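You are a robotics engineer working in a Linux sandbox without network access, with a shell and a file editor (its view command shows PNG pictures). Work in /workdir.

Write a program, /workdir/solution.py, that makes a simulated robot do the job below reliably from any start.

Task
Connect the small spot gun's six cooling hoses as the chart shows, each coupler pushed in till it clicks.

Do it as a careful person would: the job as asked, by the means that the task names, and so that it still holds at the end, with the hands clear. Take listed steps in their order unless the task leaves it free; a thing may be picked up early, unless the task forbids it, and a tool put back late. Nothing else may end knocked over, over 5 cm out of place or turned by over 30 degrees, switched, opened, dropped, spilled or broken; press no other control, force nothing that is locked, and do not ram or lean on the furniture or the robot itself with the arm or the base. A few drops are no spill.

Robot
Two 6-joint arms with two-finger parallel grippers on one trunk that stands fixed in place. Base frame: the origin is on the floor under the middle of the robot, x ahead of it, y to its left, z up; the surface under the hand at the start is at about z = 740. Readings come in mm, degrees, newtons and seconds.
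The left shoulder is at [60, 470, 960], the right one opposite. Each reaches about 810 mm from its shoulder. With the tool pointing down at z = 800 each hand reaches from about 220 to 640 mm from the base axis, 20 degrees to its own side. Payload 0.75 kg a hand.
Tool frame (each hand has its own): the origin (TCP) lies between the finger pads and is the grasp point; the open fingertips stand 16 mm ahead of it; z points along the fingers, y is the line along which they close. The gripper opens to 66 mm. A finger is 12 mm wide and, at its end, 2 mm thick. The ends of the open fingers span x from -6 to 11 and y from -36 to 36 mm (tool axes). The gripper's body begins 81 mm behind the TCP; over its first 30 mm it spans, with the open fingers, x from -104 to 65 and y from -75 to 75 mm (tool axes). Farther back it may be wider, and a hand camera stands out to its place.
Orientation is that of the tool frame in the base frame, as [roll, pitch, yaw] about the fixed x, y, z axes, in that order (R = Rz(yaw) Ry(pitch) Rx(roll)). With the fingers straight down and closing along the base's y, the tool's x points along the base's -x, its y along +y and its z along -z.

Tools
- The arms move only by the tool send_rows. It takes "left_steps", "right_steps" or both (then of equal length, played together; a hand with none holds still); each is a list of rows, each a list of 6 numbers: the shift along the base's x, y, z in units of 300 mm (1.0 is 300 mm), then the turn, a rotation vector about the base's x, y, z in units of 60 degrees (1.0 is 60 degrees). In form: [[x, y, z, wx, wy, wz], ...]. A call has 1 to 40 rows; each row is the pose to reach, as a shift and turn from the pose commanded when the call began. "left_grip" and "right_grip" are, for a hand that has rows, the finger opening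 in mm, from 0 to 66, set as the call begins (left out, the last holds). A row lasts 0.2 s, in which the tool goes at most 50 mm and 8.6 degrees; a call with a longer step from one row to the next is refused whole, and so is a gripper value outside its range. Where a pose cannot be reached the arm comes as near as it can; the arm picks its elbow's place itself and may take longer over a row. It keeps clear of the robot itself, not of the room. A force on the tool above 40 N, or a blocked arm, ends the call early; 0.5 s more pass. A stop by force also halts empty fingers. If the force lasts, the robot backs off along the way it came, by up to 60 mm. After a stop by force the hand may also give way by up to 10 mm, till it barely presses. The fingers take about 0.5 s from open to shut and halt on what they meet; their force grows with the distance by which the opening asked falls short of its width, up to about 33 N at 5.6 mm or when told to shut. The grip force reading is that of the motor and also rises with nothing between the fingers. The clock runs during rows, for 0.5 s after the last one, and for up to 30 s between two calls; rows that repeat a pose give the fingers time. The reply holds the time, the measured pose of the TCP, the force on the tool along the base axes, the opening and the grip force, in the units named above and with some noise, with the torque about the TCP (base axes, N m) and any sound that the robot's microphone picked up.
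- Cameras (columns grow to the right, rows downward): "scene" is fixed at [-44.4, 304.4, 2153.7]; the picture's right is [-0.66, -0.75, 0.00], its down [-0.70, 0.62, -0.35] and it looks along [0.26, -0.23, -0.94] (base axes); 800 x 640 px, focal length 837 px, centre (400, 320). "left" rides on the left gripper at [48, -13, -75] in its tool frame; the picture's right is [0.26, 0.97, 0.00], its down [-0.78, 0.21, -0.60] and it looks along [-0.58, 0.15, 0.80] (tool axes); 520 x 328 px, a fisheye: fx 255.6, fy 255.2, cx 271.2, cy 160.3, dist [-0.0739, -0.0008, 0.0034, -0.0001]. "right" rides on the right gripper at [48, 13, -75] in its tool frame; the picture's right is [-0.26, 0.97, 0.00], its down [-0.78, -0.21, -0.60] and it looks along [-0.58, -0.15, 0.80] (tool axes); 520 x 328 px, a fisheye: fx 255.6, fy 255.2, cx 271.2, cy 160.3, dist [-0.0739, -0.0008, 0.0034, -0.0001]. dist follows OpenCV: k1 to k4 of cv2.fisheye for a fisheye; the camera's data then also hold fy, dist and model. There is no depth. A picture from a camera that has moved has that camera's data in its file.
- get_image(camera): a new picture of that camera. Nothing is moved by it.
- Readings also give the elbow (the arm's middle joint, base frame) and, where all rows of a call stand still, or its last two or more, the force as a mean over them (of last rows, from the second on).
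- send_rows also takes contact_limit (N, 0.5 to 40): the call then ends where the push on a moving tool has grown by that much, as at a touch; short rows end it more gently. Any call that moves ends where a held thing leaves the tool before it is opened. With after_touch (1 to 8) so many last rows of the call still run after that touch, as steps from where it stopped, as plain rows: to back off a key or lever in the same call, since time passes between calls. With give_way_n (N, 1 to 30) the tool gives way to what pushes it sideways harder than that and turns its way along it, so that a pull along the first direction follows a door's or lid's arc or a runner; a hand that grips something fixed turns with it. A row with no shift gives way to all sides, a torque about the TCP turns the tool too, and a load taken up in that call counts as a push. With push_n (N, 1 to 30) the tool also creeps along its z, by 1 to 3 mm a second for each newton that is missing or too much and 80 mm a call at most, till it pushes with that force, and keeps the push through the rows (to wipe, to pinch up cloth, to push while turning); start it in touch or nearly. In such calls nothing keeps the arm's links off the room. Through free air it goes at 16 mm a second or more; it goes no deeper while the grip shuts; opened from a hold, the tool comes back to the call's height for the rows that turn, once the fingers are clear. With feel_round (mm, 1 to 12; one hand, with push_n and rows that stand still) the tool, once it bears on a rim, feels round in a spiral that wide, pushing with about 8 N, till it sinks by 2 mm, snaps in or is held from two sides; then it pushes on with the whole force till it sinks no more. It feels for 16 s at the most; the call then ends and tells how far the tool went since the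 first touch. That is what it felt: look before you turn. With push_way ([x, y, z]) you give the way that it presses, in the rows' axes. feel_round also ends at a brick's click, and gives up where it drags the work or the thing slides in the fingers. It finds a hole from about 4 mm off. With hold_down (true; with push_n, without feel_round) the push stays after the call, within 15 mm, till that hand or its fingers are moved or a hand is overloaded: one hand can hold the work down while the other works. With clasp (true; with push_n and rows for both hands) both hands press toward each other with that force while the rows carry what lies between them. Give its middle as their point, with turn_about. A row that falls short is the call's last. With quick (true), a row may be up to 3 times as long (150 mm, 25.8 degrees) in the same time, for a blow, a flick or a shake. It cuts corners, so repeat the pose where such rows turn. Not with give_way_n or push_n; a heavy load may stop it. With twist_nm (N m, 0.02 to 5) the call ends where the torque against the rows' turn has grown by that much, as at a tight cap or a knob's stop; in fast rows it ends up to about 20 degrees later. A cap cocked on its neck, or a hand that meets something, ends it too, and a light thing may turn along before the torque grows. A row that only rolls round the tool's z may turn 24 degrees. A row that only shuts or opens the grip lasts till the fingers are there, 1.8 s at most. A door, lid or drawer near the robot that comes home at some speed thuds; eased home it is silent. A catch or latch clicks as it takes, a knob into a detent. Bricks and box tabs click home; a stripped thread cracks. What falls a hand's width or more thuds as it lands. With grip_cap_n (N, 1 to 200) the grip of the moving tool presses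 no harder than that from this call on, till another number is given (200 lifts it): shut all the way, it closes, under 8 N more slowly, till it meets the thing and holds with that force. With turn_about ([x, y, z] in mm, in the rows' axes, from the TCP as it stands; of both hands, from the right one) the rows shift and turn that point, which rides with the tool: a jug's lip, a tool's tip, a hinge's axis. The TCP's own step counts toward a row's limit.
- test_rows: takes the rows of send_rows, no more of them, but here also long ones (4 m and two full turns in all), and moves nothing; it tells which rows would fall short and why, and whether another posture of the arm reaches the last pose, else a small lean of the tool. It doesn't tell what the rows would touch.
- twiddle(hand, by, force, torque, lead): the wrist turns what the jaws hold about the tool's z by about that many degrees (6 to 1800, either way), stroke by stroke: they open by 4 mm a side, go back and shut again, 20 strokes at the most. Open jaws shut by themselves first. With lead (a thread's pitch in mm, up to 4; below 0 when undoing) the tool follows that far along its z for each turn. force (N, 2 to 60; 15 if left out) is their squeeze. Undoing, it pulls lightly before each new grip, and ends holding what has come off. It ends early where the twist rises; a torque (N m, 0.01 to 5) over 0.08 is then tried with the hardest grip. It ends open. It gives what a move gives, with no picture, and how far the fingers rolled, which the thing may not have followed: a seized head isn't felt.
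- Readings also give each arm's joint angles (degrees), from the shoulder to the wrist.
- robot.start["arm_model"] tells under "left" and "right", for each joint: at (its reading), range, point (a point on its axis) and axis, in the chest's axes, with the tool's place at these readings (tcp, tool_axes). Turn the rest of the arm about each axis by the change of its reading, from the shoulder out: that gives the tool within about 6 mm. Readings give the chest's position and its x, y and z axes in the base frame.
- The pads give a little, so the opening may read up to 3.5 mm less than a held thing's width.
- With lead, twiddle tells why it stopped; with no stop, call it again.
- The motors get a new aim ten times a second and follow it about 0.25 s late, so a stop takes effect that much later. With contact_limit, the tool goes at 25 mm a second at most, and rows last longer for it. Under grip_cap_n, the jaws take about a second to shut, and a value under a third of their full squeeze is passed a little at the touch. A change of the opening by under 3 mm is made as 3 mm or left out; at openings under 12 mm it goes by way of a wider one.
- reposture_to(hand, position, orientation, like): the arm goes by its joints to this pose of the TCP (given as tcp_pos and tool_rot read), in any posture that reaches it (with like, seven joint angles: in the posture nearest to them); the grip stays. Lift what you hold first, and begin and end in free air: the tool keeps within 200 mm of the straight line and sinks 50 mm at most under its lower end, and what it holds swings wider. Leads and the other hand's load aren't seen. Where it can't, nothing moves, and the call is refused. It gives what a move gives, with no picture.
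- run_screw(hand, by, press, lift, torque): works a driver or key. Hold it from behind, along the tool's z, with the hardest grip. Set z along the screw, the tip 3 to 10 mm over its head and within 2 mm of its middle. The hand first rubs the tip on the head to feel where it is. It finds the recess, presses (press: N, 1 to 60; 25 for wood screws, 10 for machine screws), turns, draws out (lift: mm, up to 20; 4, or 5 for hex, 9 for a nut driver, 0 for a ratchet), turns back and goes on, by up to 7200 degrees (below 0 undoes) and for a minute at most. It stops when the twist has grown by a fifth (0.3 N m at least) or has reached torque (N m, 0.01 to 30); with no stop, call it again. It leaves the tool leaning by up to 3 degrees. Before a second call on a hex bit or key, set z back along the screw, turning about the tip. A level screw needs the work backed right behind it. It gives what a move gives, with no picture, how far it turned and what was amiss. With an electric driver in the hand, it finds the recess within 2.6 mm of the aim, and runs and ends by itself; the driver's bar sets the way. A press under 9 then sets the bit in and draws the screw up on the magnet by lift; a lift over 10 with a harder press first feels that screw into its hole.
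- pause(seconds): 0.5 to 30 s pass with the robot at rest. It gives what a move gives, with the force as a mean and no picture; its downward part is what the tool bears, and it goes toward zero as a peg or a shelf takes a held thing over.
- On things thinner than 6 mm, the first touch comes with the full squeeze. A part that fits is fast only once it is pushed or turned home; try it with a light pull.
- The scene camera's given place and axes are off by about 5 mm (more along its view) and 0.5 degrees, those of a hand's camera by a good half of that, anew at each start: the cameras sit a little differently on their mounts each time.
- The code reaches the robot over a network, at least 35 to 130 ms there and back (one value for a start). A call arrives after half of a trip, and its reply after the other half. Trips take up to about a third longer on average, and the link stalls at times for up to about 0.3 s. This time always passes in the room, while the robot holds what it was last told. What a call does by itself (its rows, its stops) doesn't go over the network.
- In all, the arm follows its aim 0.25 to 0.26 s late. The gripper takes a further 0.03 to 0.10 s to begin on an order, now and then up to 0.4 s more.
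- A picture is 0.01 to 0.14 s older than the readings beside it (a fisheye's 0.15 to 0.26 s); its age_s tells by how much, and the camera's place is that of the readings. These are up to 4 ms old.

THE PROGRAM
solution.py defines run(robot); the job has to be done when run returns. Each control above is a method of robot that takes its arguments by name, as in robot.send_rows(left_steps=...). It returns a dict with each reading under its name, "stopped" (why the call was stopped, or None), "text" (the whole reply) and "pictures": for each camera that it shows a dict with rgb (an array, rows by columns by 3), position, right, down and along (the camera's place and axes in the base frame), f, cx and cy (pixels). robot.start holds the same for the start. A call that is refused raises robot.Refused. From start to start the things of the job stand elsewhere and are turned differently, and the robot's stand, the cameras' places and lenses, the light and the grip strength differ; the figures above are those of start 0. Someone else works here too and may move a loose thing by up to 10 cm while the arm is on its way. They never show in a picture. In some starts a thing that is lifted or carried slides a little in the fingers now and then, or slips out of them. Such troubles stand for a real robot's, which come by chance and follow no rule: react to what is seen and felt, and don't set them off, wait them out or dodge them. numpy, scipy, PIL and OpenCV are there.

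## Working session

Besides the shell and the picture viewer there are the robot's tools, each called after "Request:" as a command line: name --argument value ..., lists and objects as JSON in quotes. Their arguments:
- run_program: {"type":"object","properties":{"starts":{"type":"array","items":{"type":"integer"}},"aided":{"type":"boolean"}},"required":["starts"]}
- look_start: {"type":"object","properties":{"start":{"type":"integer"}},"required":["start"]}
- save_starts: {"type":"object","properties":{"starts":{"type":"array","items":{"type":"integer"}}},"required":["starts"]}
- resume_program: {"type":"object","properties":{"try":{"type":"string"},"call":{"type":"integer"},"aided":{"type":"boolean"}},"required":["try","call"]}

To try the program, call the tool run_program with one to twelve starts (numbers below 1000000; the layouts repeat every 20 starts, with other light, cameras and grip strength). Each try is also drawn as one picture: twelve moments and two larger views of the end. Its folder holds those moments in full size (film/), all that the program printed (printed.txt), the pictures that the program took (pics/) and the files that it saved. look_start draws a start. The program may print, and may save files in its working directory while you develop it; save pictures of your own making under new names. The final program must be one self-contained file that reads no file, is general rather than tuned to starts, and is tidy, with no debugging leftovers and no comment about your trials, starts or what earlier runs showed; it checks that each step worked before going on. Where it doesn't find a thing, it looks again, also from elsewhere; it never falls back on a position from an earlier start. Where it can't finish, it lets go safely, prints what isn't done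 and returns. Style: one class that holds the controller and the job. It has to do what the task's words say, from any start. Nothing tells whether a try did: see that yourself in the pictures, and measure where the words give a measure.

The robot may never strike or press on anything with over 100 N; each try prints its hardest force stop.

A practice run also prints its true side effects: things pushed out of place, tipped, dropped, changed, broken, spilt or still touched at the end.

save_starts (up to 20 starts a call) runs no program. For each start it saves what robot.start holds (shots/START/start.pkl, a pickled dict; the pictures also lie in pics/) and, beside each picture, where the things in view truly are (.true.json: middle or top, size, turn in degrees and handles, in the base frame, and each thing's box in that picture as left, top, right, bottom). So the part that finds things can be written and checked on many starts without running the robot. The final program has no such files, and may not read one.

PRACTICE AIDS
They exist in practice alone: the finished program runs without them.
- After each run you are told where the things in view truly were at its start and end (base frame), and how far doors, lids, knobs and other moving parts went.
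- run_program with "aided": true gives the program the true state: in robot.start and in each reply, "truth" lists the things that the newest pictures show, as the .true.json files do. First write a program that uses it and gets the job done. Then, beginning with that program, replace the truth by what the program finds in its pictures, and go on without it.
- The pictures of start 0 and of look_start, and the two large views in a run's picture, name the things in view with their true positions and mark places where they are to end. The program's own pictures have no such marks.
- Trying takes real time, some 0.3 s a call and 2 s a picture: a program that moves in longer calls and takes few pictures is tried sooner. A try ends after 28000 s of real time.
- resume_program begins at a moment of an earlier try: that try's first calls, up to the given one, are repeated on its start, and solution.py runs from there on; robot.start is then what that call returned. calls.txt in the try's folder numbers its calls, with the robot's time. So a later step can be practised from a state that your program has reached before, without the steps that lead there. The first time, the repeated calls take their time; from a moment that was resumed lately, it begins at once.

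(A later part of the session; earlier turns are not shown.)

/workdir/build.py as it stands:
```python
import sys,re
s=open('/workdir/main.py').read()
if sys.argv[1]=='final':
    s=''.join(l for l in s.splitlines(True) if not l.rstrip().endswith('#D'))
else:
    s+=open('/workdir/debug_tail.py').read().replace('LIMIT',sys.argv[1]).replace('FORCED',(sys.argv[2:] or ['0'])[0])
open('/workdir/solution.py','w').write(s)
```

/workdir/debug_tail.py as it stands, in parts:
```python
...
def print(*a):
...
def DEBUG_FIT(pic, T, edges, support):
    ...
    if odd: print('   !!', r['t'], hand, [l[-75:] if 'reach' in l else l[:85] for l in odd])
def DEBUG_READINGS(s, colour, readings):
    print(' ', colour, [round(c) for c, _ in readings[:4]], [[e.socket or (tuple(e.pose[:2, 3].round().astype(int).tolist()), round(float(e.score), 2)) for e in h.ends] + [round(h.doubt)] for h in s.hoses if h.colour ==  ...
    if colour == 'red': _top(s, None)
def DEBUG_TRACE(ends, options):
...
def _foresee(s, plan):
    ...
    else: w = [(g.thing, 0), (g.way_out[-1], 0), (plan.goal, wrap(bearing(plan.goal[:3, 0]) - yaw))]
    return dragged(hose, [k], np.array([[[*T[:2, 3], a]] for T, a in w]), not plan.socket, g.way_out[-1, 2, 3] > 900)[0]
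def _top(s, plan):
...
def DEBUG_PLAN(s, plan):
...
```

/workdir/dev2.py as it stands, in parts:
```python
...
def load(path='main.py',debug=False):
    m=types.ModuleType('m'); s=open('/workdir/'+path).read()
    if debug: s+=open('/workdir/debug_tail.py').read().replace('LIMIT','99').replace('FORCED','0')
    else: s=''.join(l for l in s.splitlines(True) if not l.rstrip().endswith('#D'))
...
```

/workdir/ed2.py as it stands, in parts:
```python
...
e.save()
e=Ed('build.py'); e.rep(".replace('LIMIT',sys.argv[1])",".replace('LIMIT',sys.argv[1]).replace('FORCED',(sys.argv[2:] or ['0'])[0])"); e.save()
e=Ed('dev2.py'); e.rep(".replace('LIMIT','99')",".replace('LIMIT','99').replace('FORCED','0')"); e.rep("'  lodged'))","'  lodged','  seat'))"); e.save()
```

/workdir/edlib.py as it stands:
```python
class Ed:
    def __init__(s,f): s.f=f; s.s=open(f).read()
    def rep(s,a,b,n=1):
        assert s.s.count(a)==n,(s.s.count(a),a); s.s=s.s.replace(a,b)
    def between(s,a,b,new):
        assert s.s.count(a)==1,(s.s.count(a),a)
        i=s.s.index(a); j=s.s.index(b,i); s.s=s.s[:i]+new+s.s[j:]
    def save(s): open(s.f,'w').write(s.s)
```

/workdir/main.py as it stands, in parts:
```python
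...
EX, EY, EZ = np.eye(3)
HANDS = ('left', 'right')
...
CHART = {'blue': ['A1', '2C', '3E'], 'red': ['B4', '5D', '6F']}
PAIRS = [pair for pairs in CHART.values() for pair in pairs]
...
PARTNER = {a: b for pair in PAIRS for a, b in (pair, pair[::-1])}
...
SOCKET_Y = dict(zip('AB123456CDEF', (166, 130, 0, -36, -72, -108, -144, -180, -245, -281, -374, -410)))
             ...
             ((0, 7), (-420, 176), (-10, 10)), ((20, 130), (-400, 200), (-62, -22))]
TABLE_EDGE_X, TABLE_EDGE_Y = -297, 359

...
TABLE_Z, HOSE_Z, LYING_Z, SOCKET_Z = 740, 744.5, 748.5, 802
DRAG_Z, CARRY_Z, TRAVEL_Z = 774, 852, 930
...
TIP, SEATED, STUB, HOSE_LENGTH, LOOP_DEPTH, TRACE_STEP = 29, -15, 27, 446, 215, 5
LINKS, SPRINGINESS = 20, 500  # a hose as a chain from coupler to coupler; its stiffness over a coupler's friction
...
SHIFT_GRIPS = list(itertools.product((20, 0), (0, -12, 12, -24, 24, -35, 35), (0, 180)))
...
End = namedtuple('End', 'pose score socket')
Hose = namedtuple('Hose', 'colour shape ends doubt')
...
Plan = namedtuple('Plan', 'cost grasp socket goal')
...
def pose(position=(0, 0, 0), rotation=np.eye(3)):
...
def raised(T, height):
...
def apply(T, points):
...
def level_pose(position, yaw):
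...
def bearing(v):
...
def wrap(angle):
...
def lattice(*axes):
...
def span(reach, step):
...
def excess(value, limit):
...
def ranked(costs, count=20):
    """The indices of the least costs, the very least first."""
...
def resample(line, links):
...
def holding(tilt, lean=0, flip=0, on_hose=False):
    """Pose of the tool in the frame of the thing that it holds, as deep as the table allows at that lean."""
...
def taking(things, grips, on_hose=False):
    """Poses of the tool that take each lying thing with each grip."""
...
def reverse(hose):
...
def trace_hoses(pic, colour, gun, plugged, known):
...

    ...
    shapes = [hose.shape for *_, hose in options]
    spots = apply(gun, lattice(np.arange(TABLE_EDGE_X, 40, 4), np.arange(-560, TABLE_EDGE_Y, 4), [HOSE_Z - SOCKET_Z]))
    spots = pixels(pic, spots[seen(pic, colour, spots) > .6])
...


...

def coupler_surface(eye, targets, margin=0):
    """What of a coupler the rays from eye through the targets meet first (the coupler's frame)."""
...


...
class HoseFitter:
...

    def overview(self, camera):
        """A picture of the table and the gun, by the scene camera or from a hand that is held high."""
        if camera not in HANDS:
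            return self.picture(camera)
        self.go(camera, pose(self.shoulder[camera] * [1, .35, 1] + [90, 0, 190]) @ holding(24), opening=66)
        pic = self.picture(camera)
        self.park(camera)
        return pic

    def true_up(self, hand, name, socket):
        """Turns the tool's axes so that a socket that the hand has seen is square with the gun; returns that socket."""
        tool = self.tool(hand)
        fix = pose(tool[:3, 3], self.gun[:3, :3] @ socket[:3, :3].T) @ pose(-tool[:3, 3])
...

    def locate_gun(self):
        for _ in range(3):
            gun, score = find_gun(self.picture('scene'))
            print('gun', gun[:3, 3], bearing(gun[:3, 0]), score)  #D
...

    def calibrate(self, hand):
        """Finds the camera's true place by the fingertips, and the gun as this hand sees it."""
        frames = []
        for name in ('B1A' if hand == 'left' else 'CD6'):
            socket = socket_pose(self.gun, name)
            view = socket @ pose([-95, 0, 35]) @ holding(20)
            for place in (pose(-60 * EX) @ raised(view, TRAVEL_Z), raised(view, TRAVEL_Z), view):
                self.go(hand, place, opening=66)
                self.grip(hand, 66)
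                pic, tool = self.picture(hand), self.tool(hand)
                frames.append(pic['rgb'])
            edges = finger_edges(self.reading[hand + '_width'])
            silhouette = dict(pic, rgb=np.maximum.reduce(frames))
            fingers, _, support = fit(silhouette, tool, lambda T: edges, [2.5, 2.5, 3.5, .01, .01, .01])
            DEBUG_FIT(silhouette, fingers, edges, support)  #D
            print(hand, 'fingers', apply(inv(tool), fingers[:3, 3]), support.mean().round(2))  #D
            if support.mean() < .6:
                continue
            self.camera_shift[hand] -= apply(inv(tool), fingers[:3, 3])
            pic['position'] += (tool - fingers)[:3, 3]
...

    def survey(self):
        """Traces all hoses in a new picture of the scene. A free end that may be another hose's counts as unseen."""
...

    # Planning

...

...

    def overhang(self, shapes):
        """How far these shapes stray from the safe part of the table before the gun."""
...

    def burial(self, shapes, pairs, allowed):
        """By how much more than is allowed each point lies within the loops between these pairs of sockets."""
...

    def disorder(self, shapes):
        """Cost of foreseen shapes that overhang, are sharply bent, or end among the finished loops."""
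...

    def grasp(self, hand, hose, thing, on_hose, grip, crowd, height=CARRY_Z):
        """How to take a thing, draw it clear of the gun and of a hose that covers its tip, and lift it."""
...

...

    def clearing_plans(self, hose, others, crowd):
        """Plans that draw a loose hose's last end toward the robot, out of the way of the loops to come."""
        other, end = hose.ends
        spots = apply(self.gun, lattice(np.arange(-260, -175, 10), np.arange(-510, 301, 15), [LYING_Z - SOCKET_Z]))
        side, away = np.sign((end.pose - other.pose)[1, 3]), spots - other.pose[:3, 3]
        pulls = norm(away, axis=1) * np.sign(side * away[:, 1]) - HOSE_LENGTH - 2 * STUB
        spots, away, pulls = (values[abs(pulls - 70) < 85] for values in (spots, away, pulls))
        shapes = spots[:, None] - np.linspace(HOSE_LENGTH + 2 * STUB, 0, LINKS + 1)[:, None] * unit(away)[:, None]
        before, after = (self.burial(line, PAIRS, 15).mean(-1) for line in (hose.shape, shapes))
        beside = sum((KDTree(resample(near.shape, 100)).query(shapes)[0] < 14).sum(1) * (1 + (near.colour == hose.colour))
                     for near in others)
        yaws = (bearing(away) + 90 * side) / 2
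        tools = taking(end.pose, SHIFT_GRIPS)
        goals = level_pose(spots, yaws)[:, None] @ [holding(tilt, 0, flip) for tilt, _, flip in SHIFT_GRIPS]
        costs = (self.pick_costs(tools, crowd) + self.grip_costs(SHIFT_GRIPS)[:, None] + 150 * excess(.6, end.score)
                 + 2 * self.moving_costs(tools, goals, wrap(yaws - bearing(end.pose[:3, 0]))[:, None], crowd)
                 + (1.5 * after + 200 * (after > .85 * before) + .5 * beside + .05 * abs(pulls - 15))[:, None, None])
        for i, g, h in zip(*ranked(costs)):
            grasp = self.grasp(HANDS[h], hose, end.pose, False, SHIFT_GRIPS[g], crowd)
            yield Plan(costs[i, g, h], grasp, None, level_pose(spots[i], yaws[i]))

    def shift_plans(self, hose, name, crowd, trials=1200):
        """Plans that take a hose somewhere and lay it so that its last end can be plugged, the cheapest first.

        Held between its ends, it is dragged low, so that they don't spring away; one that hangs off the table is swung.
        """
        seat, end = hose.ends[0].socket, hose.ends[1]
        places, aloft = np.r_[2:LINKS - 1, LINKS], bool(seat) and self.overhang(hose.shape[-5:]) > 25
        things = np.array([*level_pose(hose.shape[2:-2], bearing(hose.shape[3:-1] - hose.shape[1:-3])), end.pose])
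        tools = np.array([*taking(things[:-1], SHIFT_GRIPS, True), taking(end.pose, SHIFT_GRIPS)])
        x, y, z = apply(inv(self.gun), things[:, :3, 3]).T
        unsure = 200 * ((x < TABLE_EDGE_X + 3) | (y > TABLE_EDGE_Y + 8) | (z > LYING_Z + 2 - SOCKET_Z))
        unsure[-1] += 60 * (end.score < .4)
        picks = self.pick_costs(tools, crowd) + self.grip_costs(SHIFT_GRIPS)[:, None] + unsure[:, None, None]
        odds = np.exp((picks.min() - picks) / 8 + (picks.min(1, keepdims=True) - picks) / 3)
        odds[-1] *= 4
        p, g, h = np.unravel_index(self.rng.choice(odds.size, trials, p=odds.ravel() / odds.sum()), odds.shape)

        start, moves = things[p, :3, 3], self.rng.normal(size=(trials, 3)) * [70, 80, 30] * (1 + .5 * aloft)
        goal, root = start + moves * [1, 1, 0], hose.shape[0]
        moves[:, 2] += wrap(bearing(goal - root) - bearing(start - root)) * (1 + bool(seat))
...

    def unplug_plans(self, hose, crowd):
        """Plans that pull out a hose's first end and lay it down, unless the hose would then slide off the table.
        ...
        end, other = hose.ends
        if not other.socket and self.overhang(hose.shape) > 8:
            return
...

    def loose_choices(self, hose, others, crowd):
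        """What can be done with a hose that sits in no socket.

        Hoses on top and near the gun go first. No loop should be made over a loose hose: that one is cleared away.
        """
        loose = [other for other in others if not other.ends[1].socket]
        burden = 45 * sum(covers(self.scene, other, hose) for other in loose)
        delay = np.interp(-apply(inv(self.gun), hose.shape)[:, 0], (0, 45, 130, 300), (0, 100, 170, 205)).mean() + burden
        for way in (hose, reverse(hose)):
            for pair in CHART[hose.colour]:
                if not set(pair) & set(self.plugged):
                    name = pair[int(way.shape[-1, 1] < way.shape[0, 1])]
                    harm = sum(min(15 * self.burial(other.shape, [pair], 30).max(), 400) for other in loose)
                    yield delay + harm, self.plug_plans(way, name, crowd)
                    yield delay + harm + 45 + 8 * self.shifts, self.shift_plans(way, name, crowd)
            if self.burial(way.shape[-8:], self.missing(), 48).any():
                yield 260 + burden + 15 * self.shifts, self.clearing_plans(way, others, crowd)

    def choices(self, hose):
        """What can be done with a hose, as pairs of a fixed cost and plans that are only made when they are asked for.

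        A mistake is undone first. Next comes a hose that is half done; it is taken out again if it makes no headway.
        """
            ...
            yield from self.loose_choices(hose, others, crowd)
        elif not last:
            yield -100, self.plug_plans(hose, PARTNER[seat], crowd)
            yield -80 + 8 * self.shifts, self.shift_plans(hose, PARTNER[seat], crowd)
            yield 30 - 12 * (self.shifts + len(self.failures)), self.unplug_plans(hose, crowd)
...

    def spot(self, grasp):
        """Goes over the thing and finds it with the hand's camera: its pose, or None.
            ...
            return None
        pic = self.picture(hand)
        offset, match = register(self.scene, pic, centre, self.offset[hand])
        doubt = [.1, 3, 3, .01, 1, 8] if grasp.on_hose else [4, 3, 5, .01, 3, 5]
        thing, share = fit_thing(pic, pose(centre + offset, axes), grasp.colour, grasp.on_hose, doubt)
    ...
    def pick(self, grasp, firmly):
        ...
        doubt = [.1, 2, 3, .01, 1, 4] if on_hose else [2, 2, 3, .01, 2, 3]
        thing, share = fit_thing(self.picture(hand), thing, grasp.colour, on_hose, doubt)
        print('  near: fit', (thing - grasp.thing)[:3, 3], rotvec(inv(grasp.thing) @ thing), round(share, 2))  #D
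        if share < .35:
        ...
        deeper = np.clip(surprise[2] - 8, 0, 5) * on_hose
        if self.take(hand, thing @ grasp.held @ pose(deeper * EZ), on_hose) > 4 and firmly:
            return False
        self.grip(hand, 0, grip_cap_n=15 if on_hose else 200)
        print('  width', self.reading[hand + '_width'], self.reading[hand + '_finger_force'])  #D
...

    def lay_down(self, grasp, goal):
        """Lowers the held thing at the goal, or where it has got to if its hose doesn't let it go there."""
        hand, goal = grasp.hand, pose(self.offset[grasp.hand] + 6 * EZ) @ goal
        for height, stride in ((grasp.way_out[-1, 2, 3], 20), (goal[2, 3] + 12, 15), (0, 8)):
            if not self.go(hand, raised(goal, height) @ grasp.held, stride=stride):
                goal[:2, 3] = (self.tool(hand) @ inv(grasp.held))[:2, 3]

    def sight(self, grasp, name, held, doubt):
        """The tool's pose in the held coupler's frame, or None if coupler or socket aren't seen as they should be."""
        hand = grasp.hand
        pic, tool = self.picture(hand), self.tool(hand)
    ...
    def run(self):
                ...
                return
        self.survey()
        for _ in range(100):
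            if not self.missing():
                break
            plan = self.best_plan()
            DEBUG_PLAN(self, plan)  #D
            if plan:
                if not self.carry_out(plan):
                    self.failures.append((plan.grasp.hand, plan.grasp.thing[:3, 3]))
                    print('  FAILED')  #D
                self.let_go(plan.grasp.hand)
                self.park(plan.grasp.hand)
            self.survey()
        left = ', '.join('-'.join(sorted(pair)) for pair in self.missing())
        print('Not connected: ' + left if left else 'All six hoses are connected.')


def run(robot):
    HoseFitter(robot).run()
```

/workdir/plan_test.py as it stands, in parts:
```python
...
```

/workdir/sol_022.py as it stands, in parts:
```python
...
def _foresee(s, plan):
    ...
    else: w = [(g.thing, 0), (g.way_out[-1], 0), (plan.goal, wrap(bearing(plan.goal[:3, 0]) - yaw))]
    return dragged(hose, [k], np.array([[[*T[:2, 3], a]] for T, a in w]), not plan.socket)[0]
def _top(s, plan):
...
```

```bash
cd /workdir && cat > ed3.py <<'EOF'
from edlib import Ed
e=Ed('main.py')
e.between('''    def overview(self, camera):''','''    def true_up(''','''    def overview(self, camera):
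        """A picture of the table and the gun, by the scene camera or from a hand that is held high."""
        if camera not in HANDS:
            return self.picture(camera)
        side = np.sign(self.shoulder[camera][1])
        self.go(camera, level_pose([225, 120 * side, 1110], -15 * side) @ holding(4), opening=14)
        self.grip(camera, 14)
        pic = self.picture(camera)
        self.park(camera)
        return pic

''')
e.rep("""        for _ in range(3):
            gun, score = find_gun(self.picture('scene'))""","""        for camera in ('scene', 'scene', *HANDS):
            gun, score = find_gun(self.overview(camera))""")
e.between('''    def calibrate(self, hand):''','''            self.camera_shift[hand] -= ''','''    def calibrate(self, hand):
        """Finds the camera's true place by the fingertips, seen against several backgrounds, and then the gun."""
        frames = []
        for name, least_share in zip('B1A' if hand == 'left' else 'CD6', (.8, .7, .55)):
            socket = socket_pose(self.gun, name)
            for back, up, tilt in ((190, 130, 0), (160, 85, 0), (95, 110, 20), (95, 35, 20)):
                self.go(hand, socket @ pose([-back, 0, up]) @ holding(tilt), opening=66)
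                self.grip(hand, 66)
                pic, tool = self.picture(hand), self.tool(hand)
                frames.append(pic['rgb'])
            edges = finger_edges(self.reading[hand + '_width'])
            silhouette = dict(pic, rgb=np.maximum.reduce(frames))
            fingers, _, support = fit(silhouette, tool, lambda T: edges, [2.5, 2.5, 3.5, .01, .01, .01])
            DEBUG_FIT(silhouette, fingers, edges, support)  #D
            print(hand, 'fingers', apply(inv(tool), fingers[:3, 3]), support.mean().round(2))  #D
            if support.mean() < least_share:
                continue
''')
e.between('''    def survey(self):''','''    # Planning''','''    def trace(self):
        """The hoses in the latest overview. A free end that may be another hose's counts as unseen."""
        found = []
        for colour in CHART:
            readings = trace_hoses(self.scene, colour, self.gun, self.plugged, self.hoses)
            least, hoses = readings[0]
            for hose in hoses:
                seat, end = hose.ends
                rivals = [other for cost, others in readings if cost < least + 6 for other in others
                          if seat.socket and other.ends[0].socket == seat.socket]
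                if any(norm(other.shape[-1] - hose.shape[-1]) > 15 for other in rivals):
                    end = end._replace(score=0)
                found.append(hose._replace(ends=[seat, end]))
            DEBUG_READINGS(found, colour, readings)  #D
        return found

    def survey(self):
        """Checks the sockets and finds the hoses with the scene camera."""
        self.scene = self.overview('scene')
        blank_gun(self.scene, self.gun)
        self.plugged = [name for name in self.plugged if occupied(self.scene, self.gun, name)]
        self.clicked &= set(self.plugged)
        self.hoses = self.trace()

    def look_again(self, hand):
        """Seeks the unfinished hoses from elsewhere, with that hand's camera."""
        self.skew[hand] = self.gun_skew[hand]
        pic = self.overview(hand)
        gun, score = find_gun(pic)
        print('  lookout', hand, (gun - self.gun)[:3, 3], round(score, 2))  #D
        self.scene = carried(pic, self.gun @ inv(gun) if score > .35 else pose(-self.gun_offset[hand]))
        blank_gun(self.scene, self.gun)
        finished = [hose for hose in self.hoses if seats(hose) in map(set, PAIRS)]
        self.hoses = finished + [hose for hose in self.trace() if not any(seats(hose) & seats(f) for f in finished)]

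''')
e.between('''    def overhang(self, shapes):''','''    def burial(''','''    def overhang(self, shapes, margin):
        """How far these shapes come within that margin of the table's edges, or of the end of the room on the right."""
        x, y, _ = np.moveaxis(apply(inv(self.gun), shapes), -1, 0)
        return sum(excess(margin, room.min(-1)) for room in (x - TABLE_EDGE_X, TABLE_EDGE_Y - y, y - ROOM_END_Y))

    def hangs(self, hose):
        """Whether a hose's last end has gone over an edge."""
        return self.overhang(hose.shape[-5:], 0) > 5 + 20 * bool(hose.ends[1].score)

''')
e.rep("TABLE_EDGE_X, TABLE_EDGE_Y = -297, 359","TABLE_EDGE_X, TABLE_EDGE_Y, ROOM_END_Y = -297, 359, -560")
e.rep("np.arange(-560, TABLE_EDGE_Y, 4)","np.arange(ROOM_END_Y, TABLE_EDGE_Y, 4)")
e.between('''    def disorder(self, shapes):''','''    def grasp(self''','''    def disorder(self, shapes, error=0):
        """Cost of shapes, foreseen with that error, that near an edge, are sharply bent, or end among finished loops."""
        finished = [pair for pair in PAIRS if set(pair) <= set(self.plugged)]
        risk = .3 * self.overhang(shapes, 20 + error) + 3 * self.overhang(shapes[:, [0, -1]], 12 + error)
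        return (np.minimum(risk, 150) + 15 * excess((np.radians(np.diff(link_yaws(shapes))) ** 2).sum(1), 1)
                + .6 * np.minimum(self.burial(shapes[:, -1], finished, -15), 70))

''')
e.between('''    def clearing_plans(self''','''    def unplug_plans(''','''    def clearing_plans(self, hose, others, crowd):
        """Plans that draw a loose hose's last end toward the robot, out of the way of the loops to come."""
        other, end = hose.ends
        spots = apply(self.gun, lattice(np.arange(-255, -180, 10), np.arange(-510, 301, 15), [LYING_Z - SOCKET_Z]))
        side, away = np.sign((end.pose - other.pose)[1, 3]), spots - other.pose[:3, 3]
        pulls = norm(away, axis=1) * np.sign(side * away[:, 1]) - HOSE_LENGTH - 2 * STUB
        spots, away, pulls = (values[abs(pulls - 70) < 85] for values in (spots, away, pulls))
        if not len(spots):
            return
        yaws = (bearing(away) + 90 * side) / 2
        turns = wrap(yaws - bearing(end.pose[:3, 0]))[:, None]
        ways = np.array([np.tile(end.pose[:3, 3] * [1, 1, 0], (len(spots), 1)), np.hstack([spots[:, :2], turns])])
        shapes = dragged(hose, [LINKS] * len(spots), ways, True)
        before, after = (self.burial(line, PAIRS, 15).mean(-1) for line in (hose.shape, shapes))
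        beside = sum((KDTree(resample(near.shape, 100)).query(shapes)[0] < 14).sum(1) * (1 + (near.colour == hose.colour))
                     for near in others)
        results = 1.5 * after + 200 * (after > .85 * before) + .5 * beside + .05 * abs(pulls - 15) + self.disorder(shapes)
        tools = taking(end.pose, SHIFT_GRIPS)
        goals = level_pose(spots, yaws)[:, None] @ [holding(tilt, 0, flip) for tilt, _, flip in SHIFT_GRIPS]
        costs = (self.pick_costs(tools, crowd) + self.grip_costs(SHIFT_GRIPS)[:, None] + 150 * excess(.6, end.score)
                 + 2 * self.moving_costs(tools, goals, turns, crowd) + results[:, None, None])
        for i, g, h in zip(*ranked(costs)):
            grasp = self.grasp(HANDS[h], hose, end.pose, False, SHIFT_GRIPS[g], crowd)
            yield Plan(costs[i, g, h], grasp, None, level_pose(spots[i], yaws[i]))

    def handholds(self, hose, crowd):
        """Where a hose can be taken: its nodes, their poses, the tool's poses by grip, and the costs by grip and hand."""
        end = hose.ends[1]
        things = np.array([*level_pose(hose.shape[2:-2], bearing(hose.shape[3:-1] - hose.shape[1:-3])), end.pose])
        tools = np.array([*taking(things[:-1], SHIFT_GRIPS, True), taking(end.pose, SHIFT_GRIPS)])
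        unsure = 200 * ((self.overhang(things[:, None, :3, 3], 0) > 3) | (things[:, 2, 3] > LYING_Z + 2))
        unsure[-1] += 60 * (end.score < .4)
        costs = self.pick_costs(tools, crowd) + self.grip_costs(SHIFT_GRIPS)[:, None] + unsure[:, None, None]
        return np.r_[2:LINKS - 1, LINKS], things, tools, costs

    def shift_plans(self, hose, name, crowd, trials=1200):
        """Plans that take a hose somewhere and lay it so that its last end can be plugged, the cheapest first.

        Held between its ends, it is dragged low, so that they don't spring away.
        """
        seat, end = hose.ends[0].socket, hose.ends[1]
        nodes, things, tools, picks = self.handholds(hose, crowd)
        odds = np.exp((picks.min() - picks) / 8 + (picks.min(1, keepdims=True) - picks) / 3)
        odds[-1] *= 4
        p, g, h = np.unravel_index(self.rng.choice(odds.size, trials, p=odds.ravel() / odds.sum()), odds.shape)

        start, moves, on_hose = things[p, :3, 3], self.rng.normal(size=(trials, 3)) * [70, 80, 30], nodes[p] < LINKS
        goal, root = start + moves * [1, 1, 0], hose.shape[0]
        moves[:, 2] += wrap(bearing(goal - root) - bearing(start - root)) * (1 + bool(seat))
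        goals = level_pose(goal, bearing(things[p, :3, 0]) + moves[:, 2])
        laying = goals @ np.array([holding(tilt, 0, flip) for tilt, _, flip in SHIFT_GRIPS])[g]
        heights = np.where(on_hose, DRAG_Z, CARRY_Z)
        paths = np.linspace(start, goal, 8) * [1, 1, 0] + heights[:, None] * EZ
        taut = excess(norm(goal - root, axis=1), nodes[p] * HOSE_LENGTH / LINKS) * bool(seat)
        costs = (picks[p, g, h] + self.moving_costs(tools[p, g], laying, moves[:, 2], crowd)[np.arange(trials), h]
                 + 2 * taut + 40 * (crowd.query(paths)[0].min(0) < 14) + .03 * norm(moves, axis=1))

        good = np.argsort(costs)[:trials // 2]
        start, near_gun = start[good] * [1, 1, 0], excess(apply(inv(self.gun), start[good])[:, :1], -70)
        shapes = dragged(hose, nodes[p[good]], np.array([start, start - near_gun * EX, start + moves[good]]), True)
        moved = norm(shapes[:, -1] - hose.shape[-1], axis=1)
        costs = (costs[good] + self.outlook(shapes, seat, name, crowd) + self.disorder(shapes, 35 * on_hose[good])
                 + .02 * moved + excess(50, moved) * (.3 + 2 * excess(.6, end.score)))
        for i, cost in zip(good[np.argsort(costs)], np.sort(costs)[:20]):
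            grasp = self.grasp(HANDS[h[i]], hose, things[p[i]], on_hose[i], SHIFT_GRIPS[g[i]], crowd, heights[i])
            yield Plan(cost, grasp, None, goals[i])

    def fetch_plans(self, hose, crowd):
        """Plans that bring back the free end of a seated hose from beyond the table's edge.

        The hose is taken far out, drawn toward the gun, lifted till its end hangs free, and laid to one side.
        """
        seat = hose.ends[0].socket
        nodes, things, tools, picks = (values[:-1] for values in self.handholds(hose, crowd))
        side = 1 if SOCKET_Y[seat] < min(SOCKET_Y[PARTNER[seat]], -100) else -1
        stages, yaws = np.array([[-.55, .2, .25], [-.35, .35, .55], [-.5, .45, -.17]]), 180 - side * np.array([30, 85, 105])
        slack = nodes * (HOSE_LENGTH + 2 * STUB) / LINKS - STUB
        ways = socket_pose(self.gun, seat) @ level_pose(
            (SEATED - STUB) * EX + slack[:, None, None] * stages * [1, side, 1], yaws)
        layings = ways[:, -1:] @ [holding(tilt, 0, flip) for tilt, _, flip in SHIFT_GRIPS]
        turns = yaws[-1] - link_yaws(hose.shape)[nodes, None]
        costs = picks + self.moving_costs(tools, layings, turns, crowd) + 8 * (LINKS / 2 - nodes)[:, None, None]
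        for p, g, h in zip(*ranked(costs, 60)):
            grasp = self.grasp(HANDS[h], hose, things[p], True, SHIFT_GRIPS[g], crowd)
            yield Plan(costs[p, g, h], grasp._replace(way_out=np.array([grasp.way_out[0], *ways[p, :2]])), None, ways[p, 2])

''')
e.rep("if not other.socket and self.overhang(hose.shape) > 8:","if not other.socket and self.overhang(hose.shape, 12) > 0:")
e.between('''    def loose_choices(''','''    def choices(''','''    def loose_choices(self, hose, others, crowd):
        """What can be done with a hose that sits in no socket.

        Hoses on top and near the gun go first. No loop should be made over a loose hose: that one is cleared away.
        A hose that hangs over an edge is plugged at once, as it might fall if it were laid down.
        """
        loose = [other for other in others if not other.ends[1].socket]
        burden = 45 * sum(covers(self.scene, other, hose) for other in loose)
        delay = np.interp(-apply(inv(self.gun), hose.shape)[:, 0], (0, 45, 130, 300), (0, 100, 170, 205)).mean() + burden
        hanging = self.hangs(hose) or self.hangs(reverse(hose))
        for way in (hose, reverse(hose)):
            for pair in CHART[hose.colour]:
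                if not set(pair) & set(self.plugged):
                    name = pair[int(way.shape[-1, 1] < way.shape[0, 1])]
                    harm = sum(min(15 * self.burial(other.shape, [pair], 30).max(), 400) for other in loose)
                    yield 0 if hanging else delay + harm, self.plug_plans(way, name, crowd)
                    if not hanging:
                        yield delay + harm + 45 + 8 * self.shifts, self.shift_plans(way, name, crowd)
            if self.burial(way.shape[-8:], self.missing(), 48).any() and not hanging:
                yield 260 + burden + 15 * self.shifts, self.clearing_plans(way, others, crowd)

''')
e.rep('''        elif not last:
            yield -100, self.plug_plans(hose, PARTNER[seat], crowd)
''','''        elif not last and self.hangs(hose):
            yield -100 + 20 * self.shifts, self.fetch_plans(hose, crowd)
        elif not last:
            yield -100, self.plug_plans(hose, PARTNER[seat], crowd)
''')
e.rep('''    def spot(self, grasp):''','''    def make_room(self, hand, tool, aside):
        """Pushes a coupler each way with the open fingers and comes down again; tells how far they still fall short."""
        for shift in (10, -10, 0):
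            lifted = self.tool(hand) @ pose(-2 * EZ)
            self.go(hand, lifted, raised(pose(1.2 * shift * aside) @ tool, lifted[2, 3]), stride=6)
            short = self.take(hand, pose(shift * aside) @ tool, False)
            print('   room', shift, aside, round(short, 1))  #D
            if short < 4:
                break
        return short

    def spot(self, grasp):''')
e.rep('''        thing, share = fit_thing(self.picture(hand), thing, grasp.colour, on_hose, doubt)
''','''        pic = self.picture(hand)
        thing, share = fit_thing(pic, thing, grasp.colour, on_hose, doubt)
''')
e.rep('''        if self.take(hand, thing @ grasp.held @ pose(deeper * EZ), on_hose) > 4 and firmly:
            return False
''','''        short = self.take(hand, thing @ grasp.held @ pose(deeper * EZ), on_hose)
        if 4 < short < 13 and not on_hose:
            short = self.make_room(hand, thing @ grasp.held, roomier_side(pic, thing))
        if short > 4 and firmly:
            return False
''')
e.rep('''def coupler_surface(''','''def roomier_side(pic, coupler):
    """The level direction from a lying coupler in which less is seen of other hoses."""
    level = level_pose(coupler[:3, 3], bearing(coupler[:3, 0]))
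    flank = lattice(span(12, 3), np.arange(12, 24, 2), [0])
    left, right = (sum(seen(pic, colour, apply(level, side * flank)).sum() for colour in CHART) for side in (1, -1))
    return level[:3, 1] * (1 if left < right else -1)


def coupler_surface(''')
e.between('''    def lay_down(''','''    def sight(''','''    def lay_down(self, grasp, goal):
        """Lowers the held thing at the goal. If it can't get there, it goes down a little nearer the gun than it is."""
        hand, goal = grasp.hand, pose(self.offset[grasp.hand] + 6 * EZ) @ goal
        for height, stride, tries in ((grasp.way_out[-1, 2, 3], 20, 1), (goal[2, 3] + 12, 15, 4), (0, 8, 1)):
            for _ in range(tries):
                if self.go(hand, raised(goal, height) @ grasp.held, stride=stride):
                    break
                goal[:2, 3] = (self.tool(hand) @ inv(grasp.held))[:2, 3] + (15, 0)

''')
e.between('''        self.survey()
        for _ in range(100):''','''        left = ', '.join''','''        self.survey()
        lookouts, idle = itertools.cycle(HANDS), 0
        for _ in range(100):
            if not self.missing() or idle > 5:
                break
            plan = self.best_plan()
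            DEBUG_PLAN(self, plan)  #D
            if plan:
                if not self.carry_out(plan):
                    self.failures.append((plan.grasp.hand, plan.grasp.thing[:3, 3]))
                    print('  FAILED')  #D
                self.let_go(plan.grasp.hand)
                self.park(plan.grasp.hand)
            self.survey()
            idle = 0 if plan else idle + 1
            if idle % 3:
                self.look_again(next(lookouts))
''')
e.save()
e=Ed('debug_tail.py')
e.rep("def DEBUG_READINGS(s, colour, readings):","def DEBUG_READINGS(found, colour, readings):")
e.rep("for h in s.hoses if h.colour == colour])\n    if colour == 'red': _top(s, None)","for h in found if h.colour == colour])")
e.rep(", not plan.socket, g.way_out[-1, 2, 3] > 900)[0]",", not plan.socket)[0]")
e.rep("""def run(robot):
    try: HoseFitter(robot).run()
    except _Done: _b.print('cycle limit')""","""_RESUME = RESUMED
def run(robot):
    if _RESUME:
        import base64, zlib
        S = _pickle.loads(zlib.decompress(base64.b64decode(_RESUME))); s = HoseFitter.__new__(HoseFitter); s.__dict__.update(S['state']); s.robot, s.reading = robot, robot.start
        s.hoses = [Hose(h[0], h[1], [End(*e) for e in h[2]], h[3]) for h in S['hoses']]; s.park = lambda hand: s.__dict__.pop('park') and 0 if hand == 'right' and s.__dict__.get('_n') else s.__dict__.update(_n=hand == 'right' or s.__dict__.get('_n'))
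        s.locate_gun = lambda: True; s.calibrate = lambda hand: True; s.shifts = 0; s.failures = []
    else: s = HoseFitter(robot)
    try: s.run(); _top(s, None)
    except _Done: _b.print('cycle limit')""")
e.save()
open('build.py','w').write('''import sys,re,pickle,zlib,base64
# build.py final | build.py CYCLES [FORCED [RUN/start/cycle]]
s=open('/workdir/main.py').read()
if sys.argv[1]=='final':
    s=''.join(l for l in s.splitlines(True) if not l.rstrip().endswith('#D'))
else:
    R='None'
    if len(sys.argv)>3:
        run,st,c=sys.argv[3].split('/'); d='/workdir/runs/%s_start%s'%(run,st); S=pickle.load(open(d+'/state%02d.pkl'%int(c),'rb'))
        R=repr(base64.b64encode(zlib.compress(pickle.dumps(dict(state=S['state'],hoses=S['hoses'])))).decode()); print('t =',S['t'])
        L=open(d+'/calls.txt').read().splitlines()
        print([l[:70] for l in L if any(abs(float(x)-S['t'])<.6 for x in re.findall(r'\\d+\\.\\d+',l)[:1])])
    s+=open('/workdir/debug_tail.py').read().replace('LIMIT',sys.argv[1]).replace('FORCED',(sys.argv[2:] or ['0'])[0]).replace('RESUMED',R)
open('/workdir/solution.py','w').write(s)
''')
e=Ed('dev2.py'); e.rep(".replace('FORCED','0')",".replace('FORCED','0').replace('RESUMED','None')"); e.save()
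EOF
python3 ed3.py && head -5 runs/025_start44/calls.txt | cut -c1-200; python3 plan_test.py 025 44/13 44/15 44/16 44/17 44/26 44/33 41/3 46/4 48/17 2>&1 | cut -c1-170;  python3 plan_test.py 024 25/18 25/22 31/20 2>&1 | cut -c1-170
```

```text
1 3.8 s send_rows
2 8.3 s send_rows
3 8.4 s get_image
4 12.5 s send_rows
5 13.5 s send_rows
44/13
  blue [-75, -65, -58, -57] [['C', '2', 9], [((218, 228), 0.84), ((262, -266), 0.8), 14], [((239, 372), 0.86), ((266, -124), 0.6), 12]]
  red [-128, -108, -106, -9] [['4', 'B', 8], ['5', 'D', 8], [((324, 280), 0.97), ((238, -208), 0.86), 4]]
    option 188 plug_ [ 238. -208.] 78 right red (238,-208) yaw -94 end tilt 20 lean -20 -> F 0
    option 188 plug_ [324. 280.] 85 left red (324,280) yaw 73 end tilt 28 lean 10 -> 6 -16
    option 233 shift [ 238. -208.] 17 left red (305,209) yaw -106 hose tilt 20 lean 0 -> ~ (316,259) yaw -100
    option 233 shift [324. 280.] 43 left red (324,280) yaw 73 end tilt 0 lean 0 -> ~ (269,124) yaw 106
    option 237 plug_ [ 266. -124.] 34 left blue (266,-124) yaw -87 end tilt 20 lean -10 -> 1 0
    option 237 plug_ [ 266. -124.] 32 right blue (266,-124) yaw -87 end tilt 12 lean 0 -> E 0
    option 237 plug_ [239. 372.] 26 left blue (239,372) yaw 94 end tilt 20 lean 20 -> A 0
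    option 237 plug_ [239. 372.] 49 left blue (239,372) yaw 94 end tilt 28 lean 20 -> 3 0
    option 239 plug_plans none
    option 239 plug_ [ 262. -266.] 16 right blue (262,-266) yaw -84 end tilt 20 lean -10 -> E 0
    option 239 plug_ [218. 228.] 28 left blue (218,228) yaw 94 end tilt 20 lean 20 -> A 0
    option 239 plug_ [218. 228.] 12 left blue (218,228) yaw 94 end tilt 20 lean 20 -> 3 0
  -> 250 left red (305,209) yaw -106 hose tilt 20 lean 0 -> ~ (316,259) yaw -100 3.2 1.9
44/15
  blue [-77, -69, -59, -58] [['C', '2', 10], [((218, 228), 0.83), ((261, -266), 0.79), 10], [((238, 372), 0.85), ((266, -124), 0.51), 12]]
  red [-126, -108, -104, -20] [['5', 'D', 7], ['4', 'B', 8], [((310, 196), 0.96), ((197, -285), 0.83), 5]]
    option 190 plug_ [ 197. -285.] 75 right red (197,-285) yaw -103 end tilt 28 lean -20 -> F 0
    option 190 plug_ [310. 196.] 154 left red (310,196) yaw 74 end tilt 28 lean -10 -> 6 -16
    option 237 plug_ [ 266. -124.] 47 right blue (266,-124) yaw -90 end tilt 28 lean 0 -> E 0
    option 237 plug_ [238. 372.] 50 left blue (238,372) yaw 94 end tilt 20 lean 20 -> 3 0
    option 239 plug_ [ 261. -266.] 18 right blue (261,-266) yaw -85 end tilt 20 lean -10 -> E 0
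    option 239 plug_ [218. 228.] 16 left blue (218,228) yaw 94 end tilt 28 lean 20 -> 3 0
    option 243 shift [ 197. -285.] 18 right red (210,-239) yaw -111 hose tilt 0 lean -24 flip -> ~ (300,-339) yaw -109
    option 243 shift [310. 196.] 51 left red (310,196) yaw 74 end tilt 20 lean 0 flip -> ~ (305,266) yaw 77
  -> 255 left blue (218,228) yaw 94 end tilt 28 lean 20 -> 3 0 3.1 1.5
44/16
  blue [-85, -73, -68, -67] [['C', '2', 11], [((218, 228), 0.83), ((261, -266), 0.78), 7], [((238, 372), 0.85), ((265, -124), 0.59), 6]]
  red [-103, -31, -19, 31] [['5', 'D', 8], ['4', 'B', 8], ['6', ((-11, -28), 0.0), 15]]
    option -100 fetch [-11. -28.] 28 right red (261,-64) yaw 171 hose tilt 0 lean 0 flip -> ~ (346,-163) yaw -76
  -> -72 right red (261,-64) yaw 171 hose tilt 0 lean 0 flip -> ~ (346,-163) yaw -76 2.8 0.1
44/17
  blue [-86, -75, -68, -66] [['C', '2', 11], [((218, 228), 0.83), ((260, -266), 0.79), 7], [((238, 372), 0.85), ((266, -123), 0.57), 5]]
  red [-101, -20, -19, 56] [['4', 'B', 8], ['5', 'D', 10], ['6', ((9, -213), 0.0), 16]]
    option -80 fetch [   9. -213.] 24 right red (296,-131) yaw -160 hose tilt 0 lean 0 flip -> ~ (358,-152) yaw -76
  -> -56 right red (296,-131) yaw -160 hose tilt 0 lean 0 flip -> ~ (358,-152) yaw -76 2.7 0.1
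44/26
  blue [-93, -78, -74, -73] [['C', '2', 11], [((260, -266), 0.82), ((218, 228), 0.87), 6], [((238, 372), 0.84), ((265, -122), 0.7), 4]]
  red [-94, -90, -19, -16] [['4', 'B', 7], ['5', 'D', 10], ['6', ((14, -218), 0.0), 19]]
    option 100 fetch [  14. -218.] 21 right red (297,-122) yaw -152 hose tilt 0 lean 0 flip -> ~ (358,-152) yaw -76
  -> 121 right red (297,-122) yaw -152 hose tilt 0 lean 0 flip -> ~ (358,-152) yaw -76 3.5 0.1
44/33
  blue [-144, -25, -11, 14] [['A', '1', 7], ['3', 'E', 7], ['C', '2', 10]]
  red [-86, -42, 11, 32] [['4', 'B', 13], ['5', 'D', 13], [((266, -366), 0.93), ((-216, -248), 0.0), 21]]
    option 0 plug_plans none
    option 0 plug_ [ 266. -366.] 204 right red (266,-366) yaw -31 end tilt 12 lean -10 -> F 0
  -> 204 right red (266,-366) yaw -31 end tilt 12 lean -10 -> F 0 2.6 0.1
41/3
  blue [-72, -56, -55, -54] [[((291, -207), 0.85), ((301, 293), 0.82), 6], [((222, -282), 0.86), ((236, 220), 0.8), 7], [((297, -343), 0.88), ((324, 158), 0.78), 7]]
  red [-78, -58, -58, -57] [[((274, 330), 0.91), ((264, -168), 0.92), 5], [((418, -330), 0.92), ((397, 170), 0.9), 7], [((522, 380), 0.92), ((432, -110), 0.87), 16]]
    option 290 clear [397. 170.] 58 left red (397,170) yaw 93 end tilt 0 lean 0 -> ~ (240,291) yaw 98
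    option 290 clear [ 418. -330.] 53 right red (418,-330) yaw -87 end tilt 20 lean 12 -> ~ (260,-429) yaw -96
    option 290 clear [ 432. -110.] 59 right red (432,-110) yaw -100 end tilt 0 lean 12 flip -> ~ (250,-24) yaw -107
    option 290 clearing_plans none
  -> 343 right red (418,-330) yaw -87 end tilt 20 lean 12 -> ~ (260,-429) yaw -96 3.0 0.5
46/4
  blue [-65, -47, -47, -46] [[((206, 228), 0.88), ((216, -274), 0.82), 6], [((318, -308), 0.88), ((454, 175), 0.84), 10], [((254, -139), 0.86), ((246, 362), 0.85), 16]]
  red [-89, -70, -70, -70] [[((278, 94), 0.89), ((262, -407), 0.95), 6], [((292, 290), 0.94), ((238, -210), 0.91), 7], [((388, 227), 0.93), ((442, -272), 0.91), 6]]
    option 305 clear [ 442. -272.] 53 right red (442,-272) yaw -84 end tilt 0 lean 12 flip -> ~ (229,-388) yaw -97
    option 305 clear [388. 227.] 84 left red (388,227) yaw 97 end tilt 0 lean -12 -> ~ (232,287) yaw 100
    option 350 clear [454. 175.] 31 left blue (454,175) yaw 77 end tilt 20 lean -24 -> ~ (282,182) yaw 92
    option 350 clear [ 318. -308.] 79 right blue (318,-308) yaw -103 end tilt 0 lean -12 flip -> ~ (229,-403) yaw -101
  -> 358 right red (442,-272) yaw -84 end tilt 0 lean 12 flip -> ~ (229,-388) yaw -97 4.1 0.5
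48/17
  blue [-98, -82, -81, -3] [['2', 'C', 11], ['3', 'E', 12], [((317, 394), 0.79), ((341, -102), 0.8), 19]]
  red [-93, -75, -74, -23] [['B', '4', 16], ['D', '5', 25], [((302, -35), 0.88), ((384, 456), 0.83), 9]]
    option 185 plug_ [384. 456.] 184 left red (384,456) yaw 80 end tilt 28 lean 0 -> 6 -16
    option 185 plug_plans none
    option 230 shift [384. 456.] 12 left red (363,334) yaw 80 hose tilt 20 lean 0 -> ~ (392,375) yaw 59
    option 230 shift [302. -35.] 7 left red (302,-35) yaw -100 end tilt 20 lean 0 -> ~ (297,-124) yaw -79
    option 234 plug_ [ 341. -102.] 5 left blue (341,-102) yaw -84 end tilt 28 lean 0 -> 1 0
    option 234 plug_ [317. 394.] 21 left blue (317,394) yaw 93 end tilt 20 lean 0 -> A 0
  -> 237 left red (302,-35) yaw -100 end tilt 20 lean 0 -> ~ (297,-124) yaw -79 2.9 1.4
25/18
  blue [-124, -1, 32, 33] [['3', 'E', 12], ['2', 'C', 13], ['1', 'A', 19]]
  red [-64, 5, 37, 94] [['F', '6', 18], ['5', 'D', 22], ['B', ((52, 217), 0.0), 21]]
    option -80 fetch [ 52. 217.] -3 left red (272,259) yaw -169 hose tilt 20 lean 0 -> ~ (382,160) yaw -75
  -> -83 left red (272,259) yaw -169 hose tilt 20 lean 0 -> ~ (382,160) yaw -75 2.8 0.0
25/22
  blue [-124, 2, 32, 33] [['3', 'E', 12], ['2', 'C', 13], ['1', 'A', 19]]
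  red [-62, 7, 39, 96] [['F', '6', 18], ['5', 'D', 22], ['B', ((67, 233), 0.0), 23]]
    option -40 fetch [ 67. 233.] -6 left red (252,308) yaw -160 hose tilt 20 lean -12 -> ~ (370,149) yaw -75
  -> -46 left red (252,308) yaw -160 hose tilt 20 lean -12 -> ~ (370,149) yaw -75 2.8 0.0
31/20
  blue [-138, -16, -7, 21] [['E', '3', 9], ['2', 'C', 9], ['1', 'A', 12]]
  red [-35, -20, -3, 16] [['F', '6', 42], ['B', '4', 39], ['D', ((459, 72), 0.86), 28]]
    option -100 plug_plans none
    option -80 shift [459.  72.] 43 right red (357,-196) yaw 125 hose tilt 20 lean 0 flip -> ~ (434,-263) yaw -130
  -> -37 right red (357,-196) yaw 125 hose tilt 20 lean 0 flip -> ~ (434,-263) yaw -130 3.0 0.9
```

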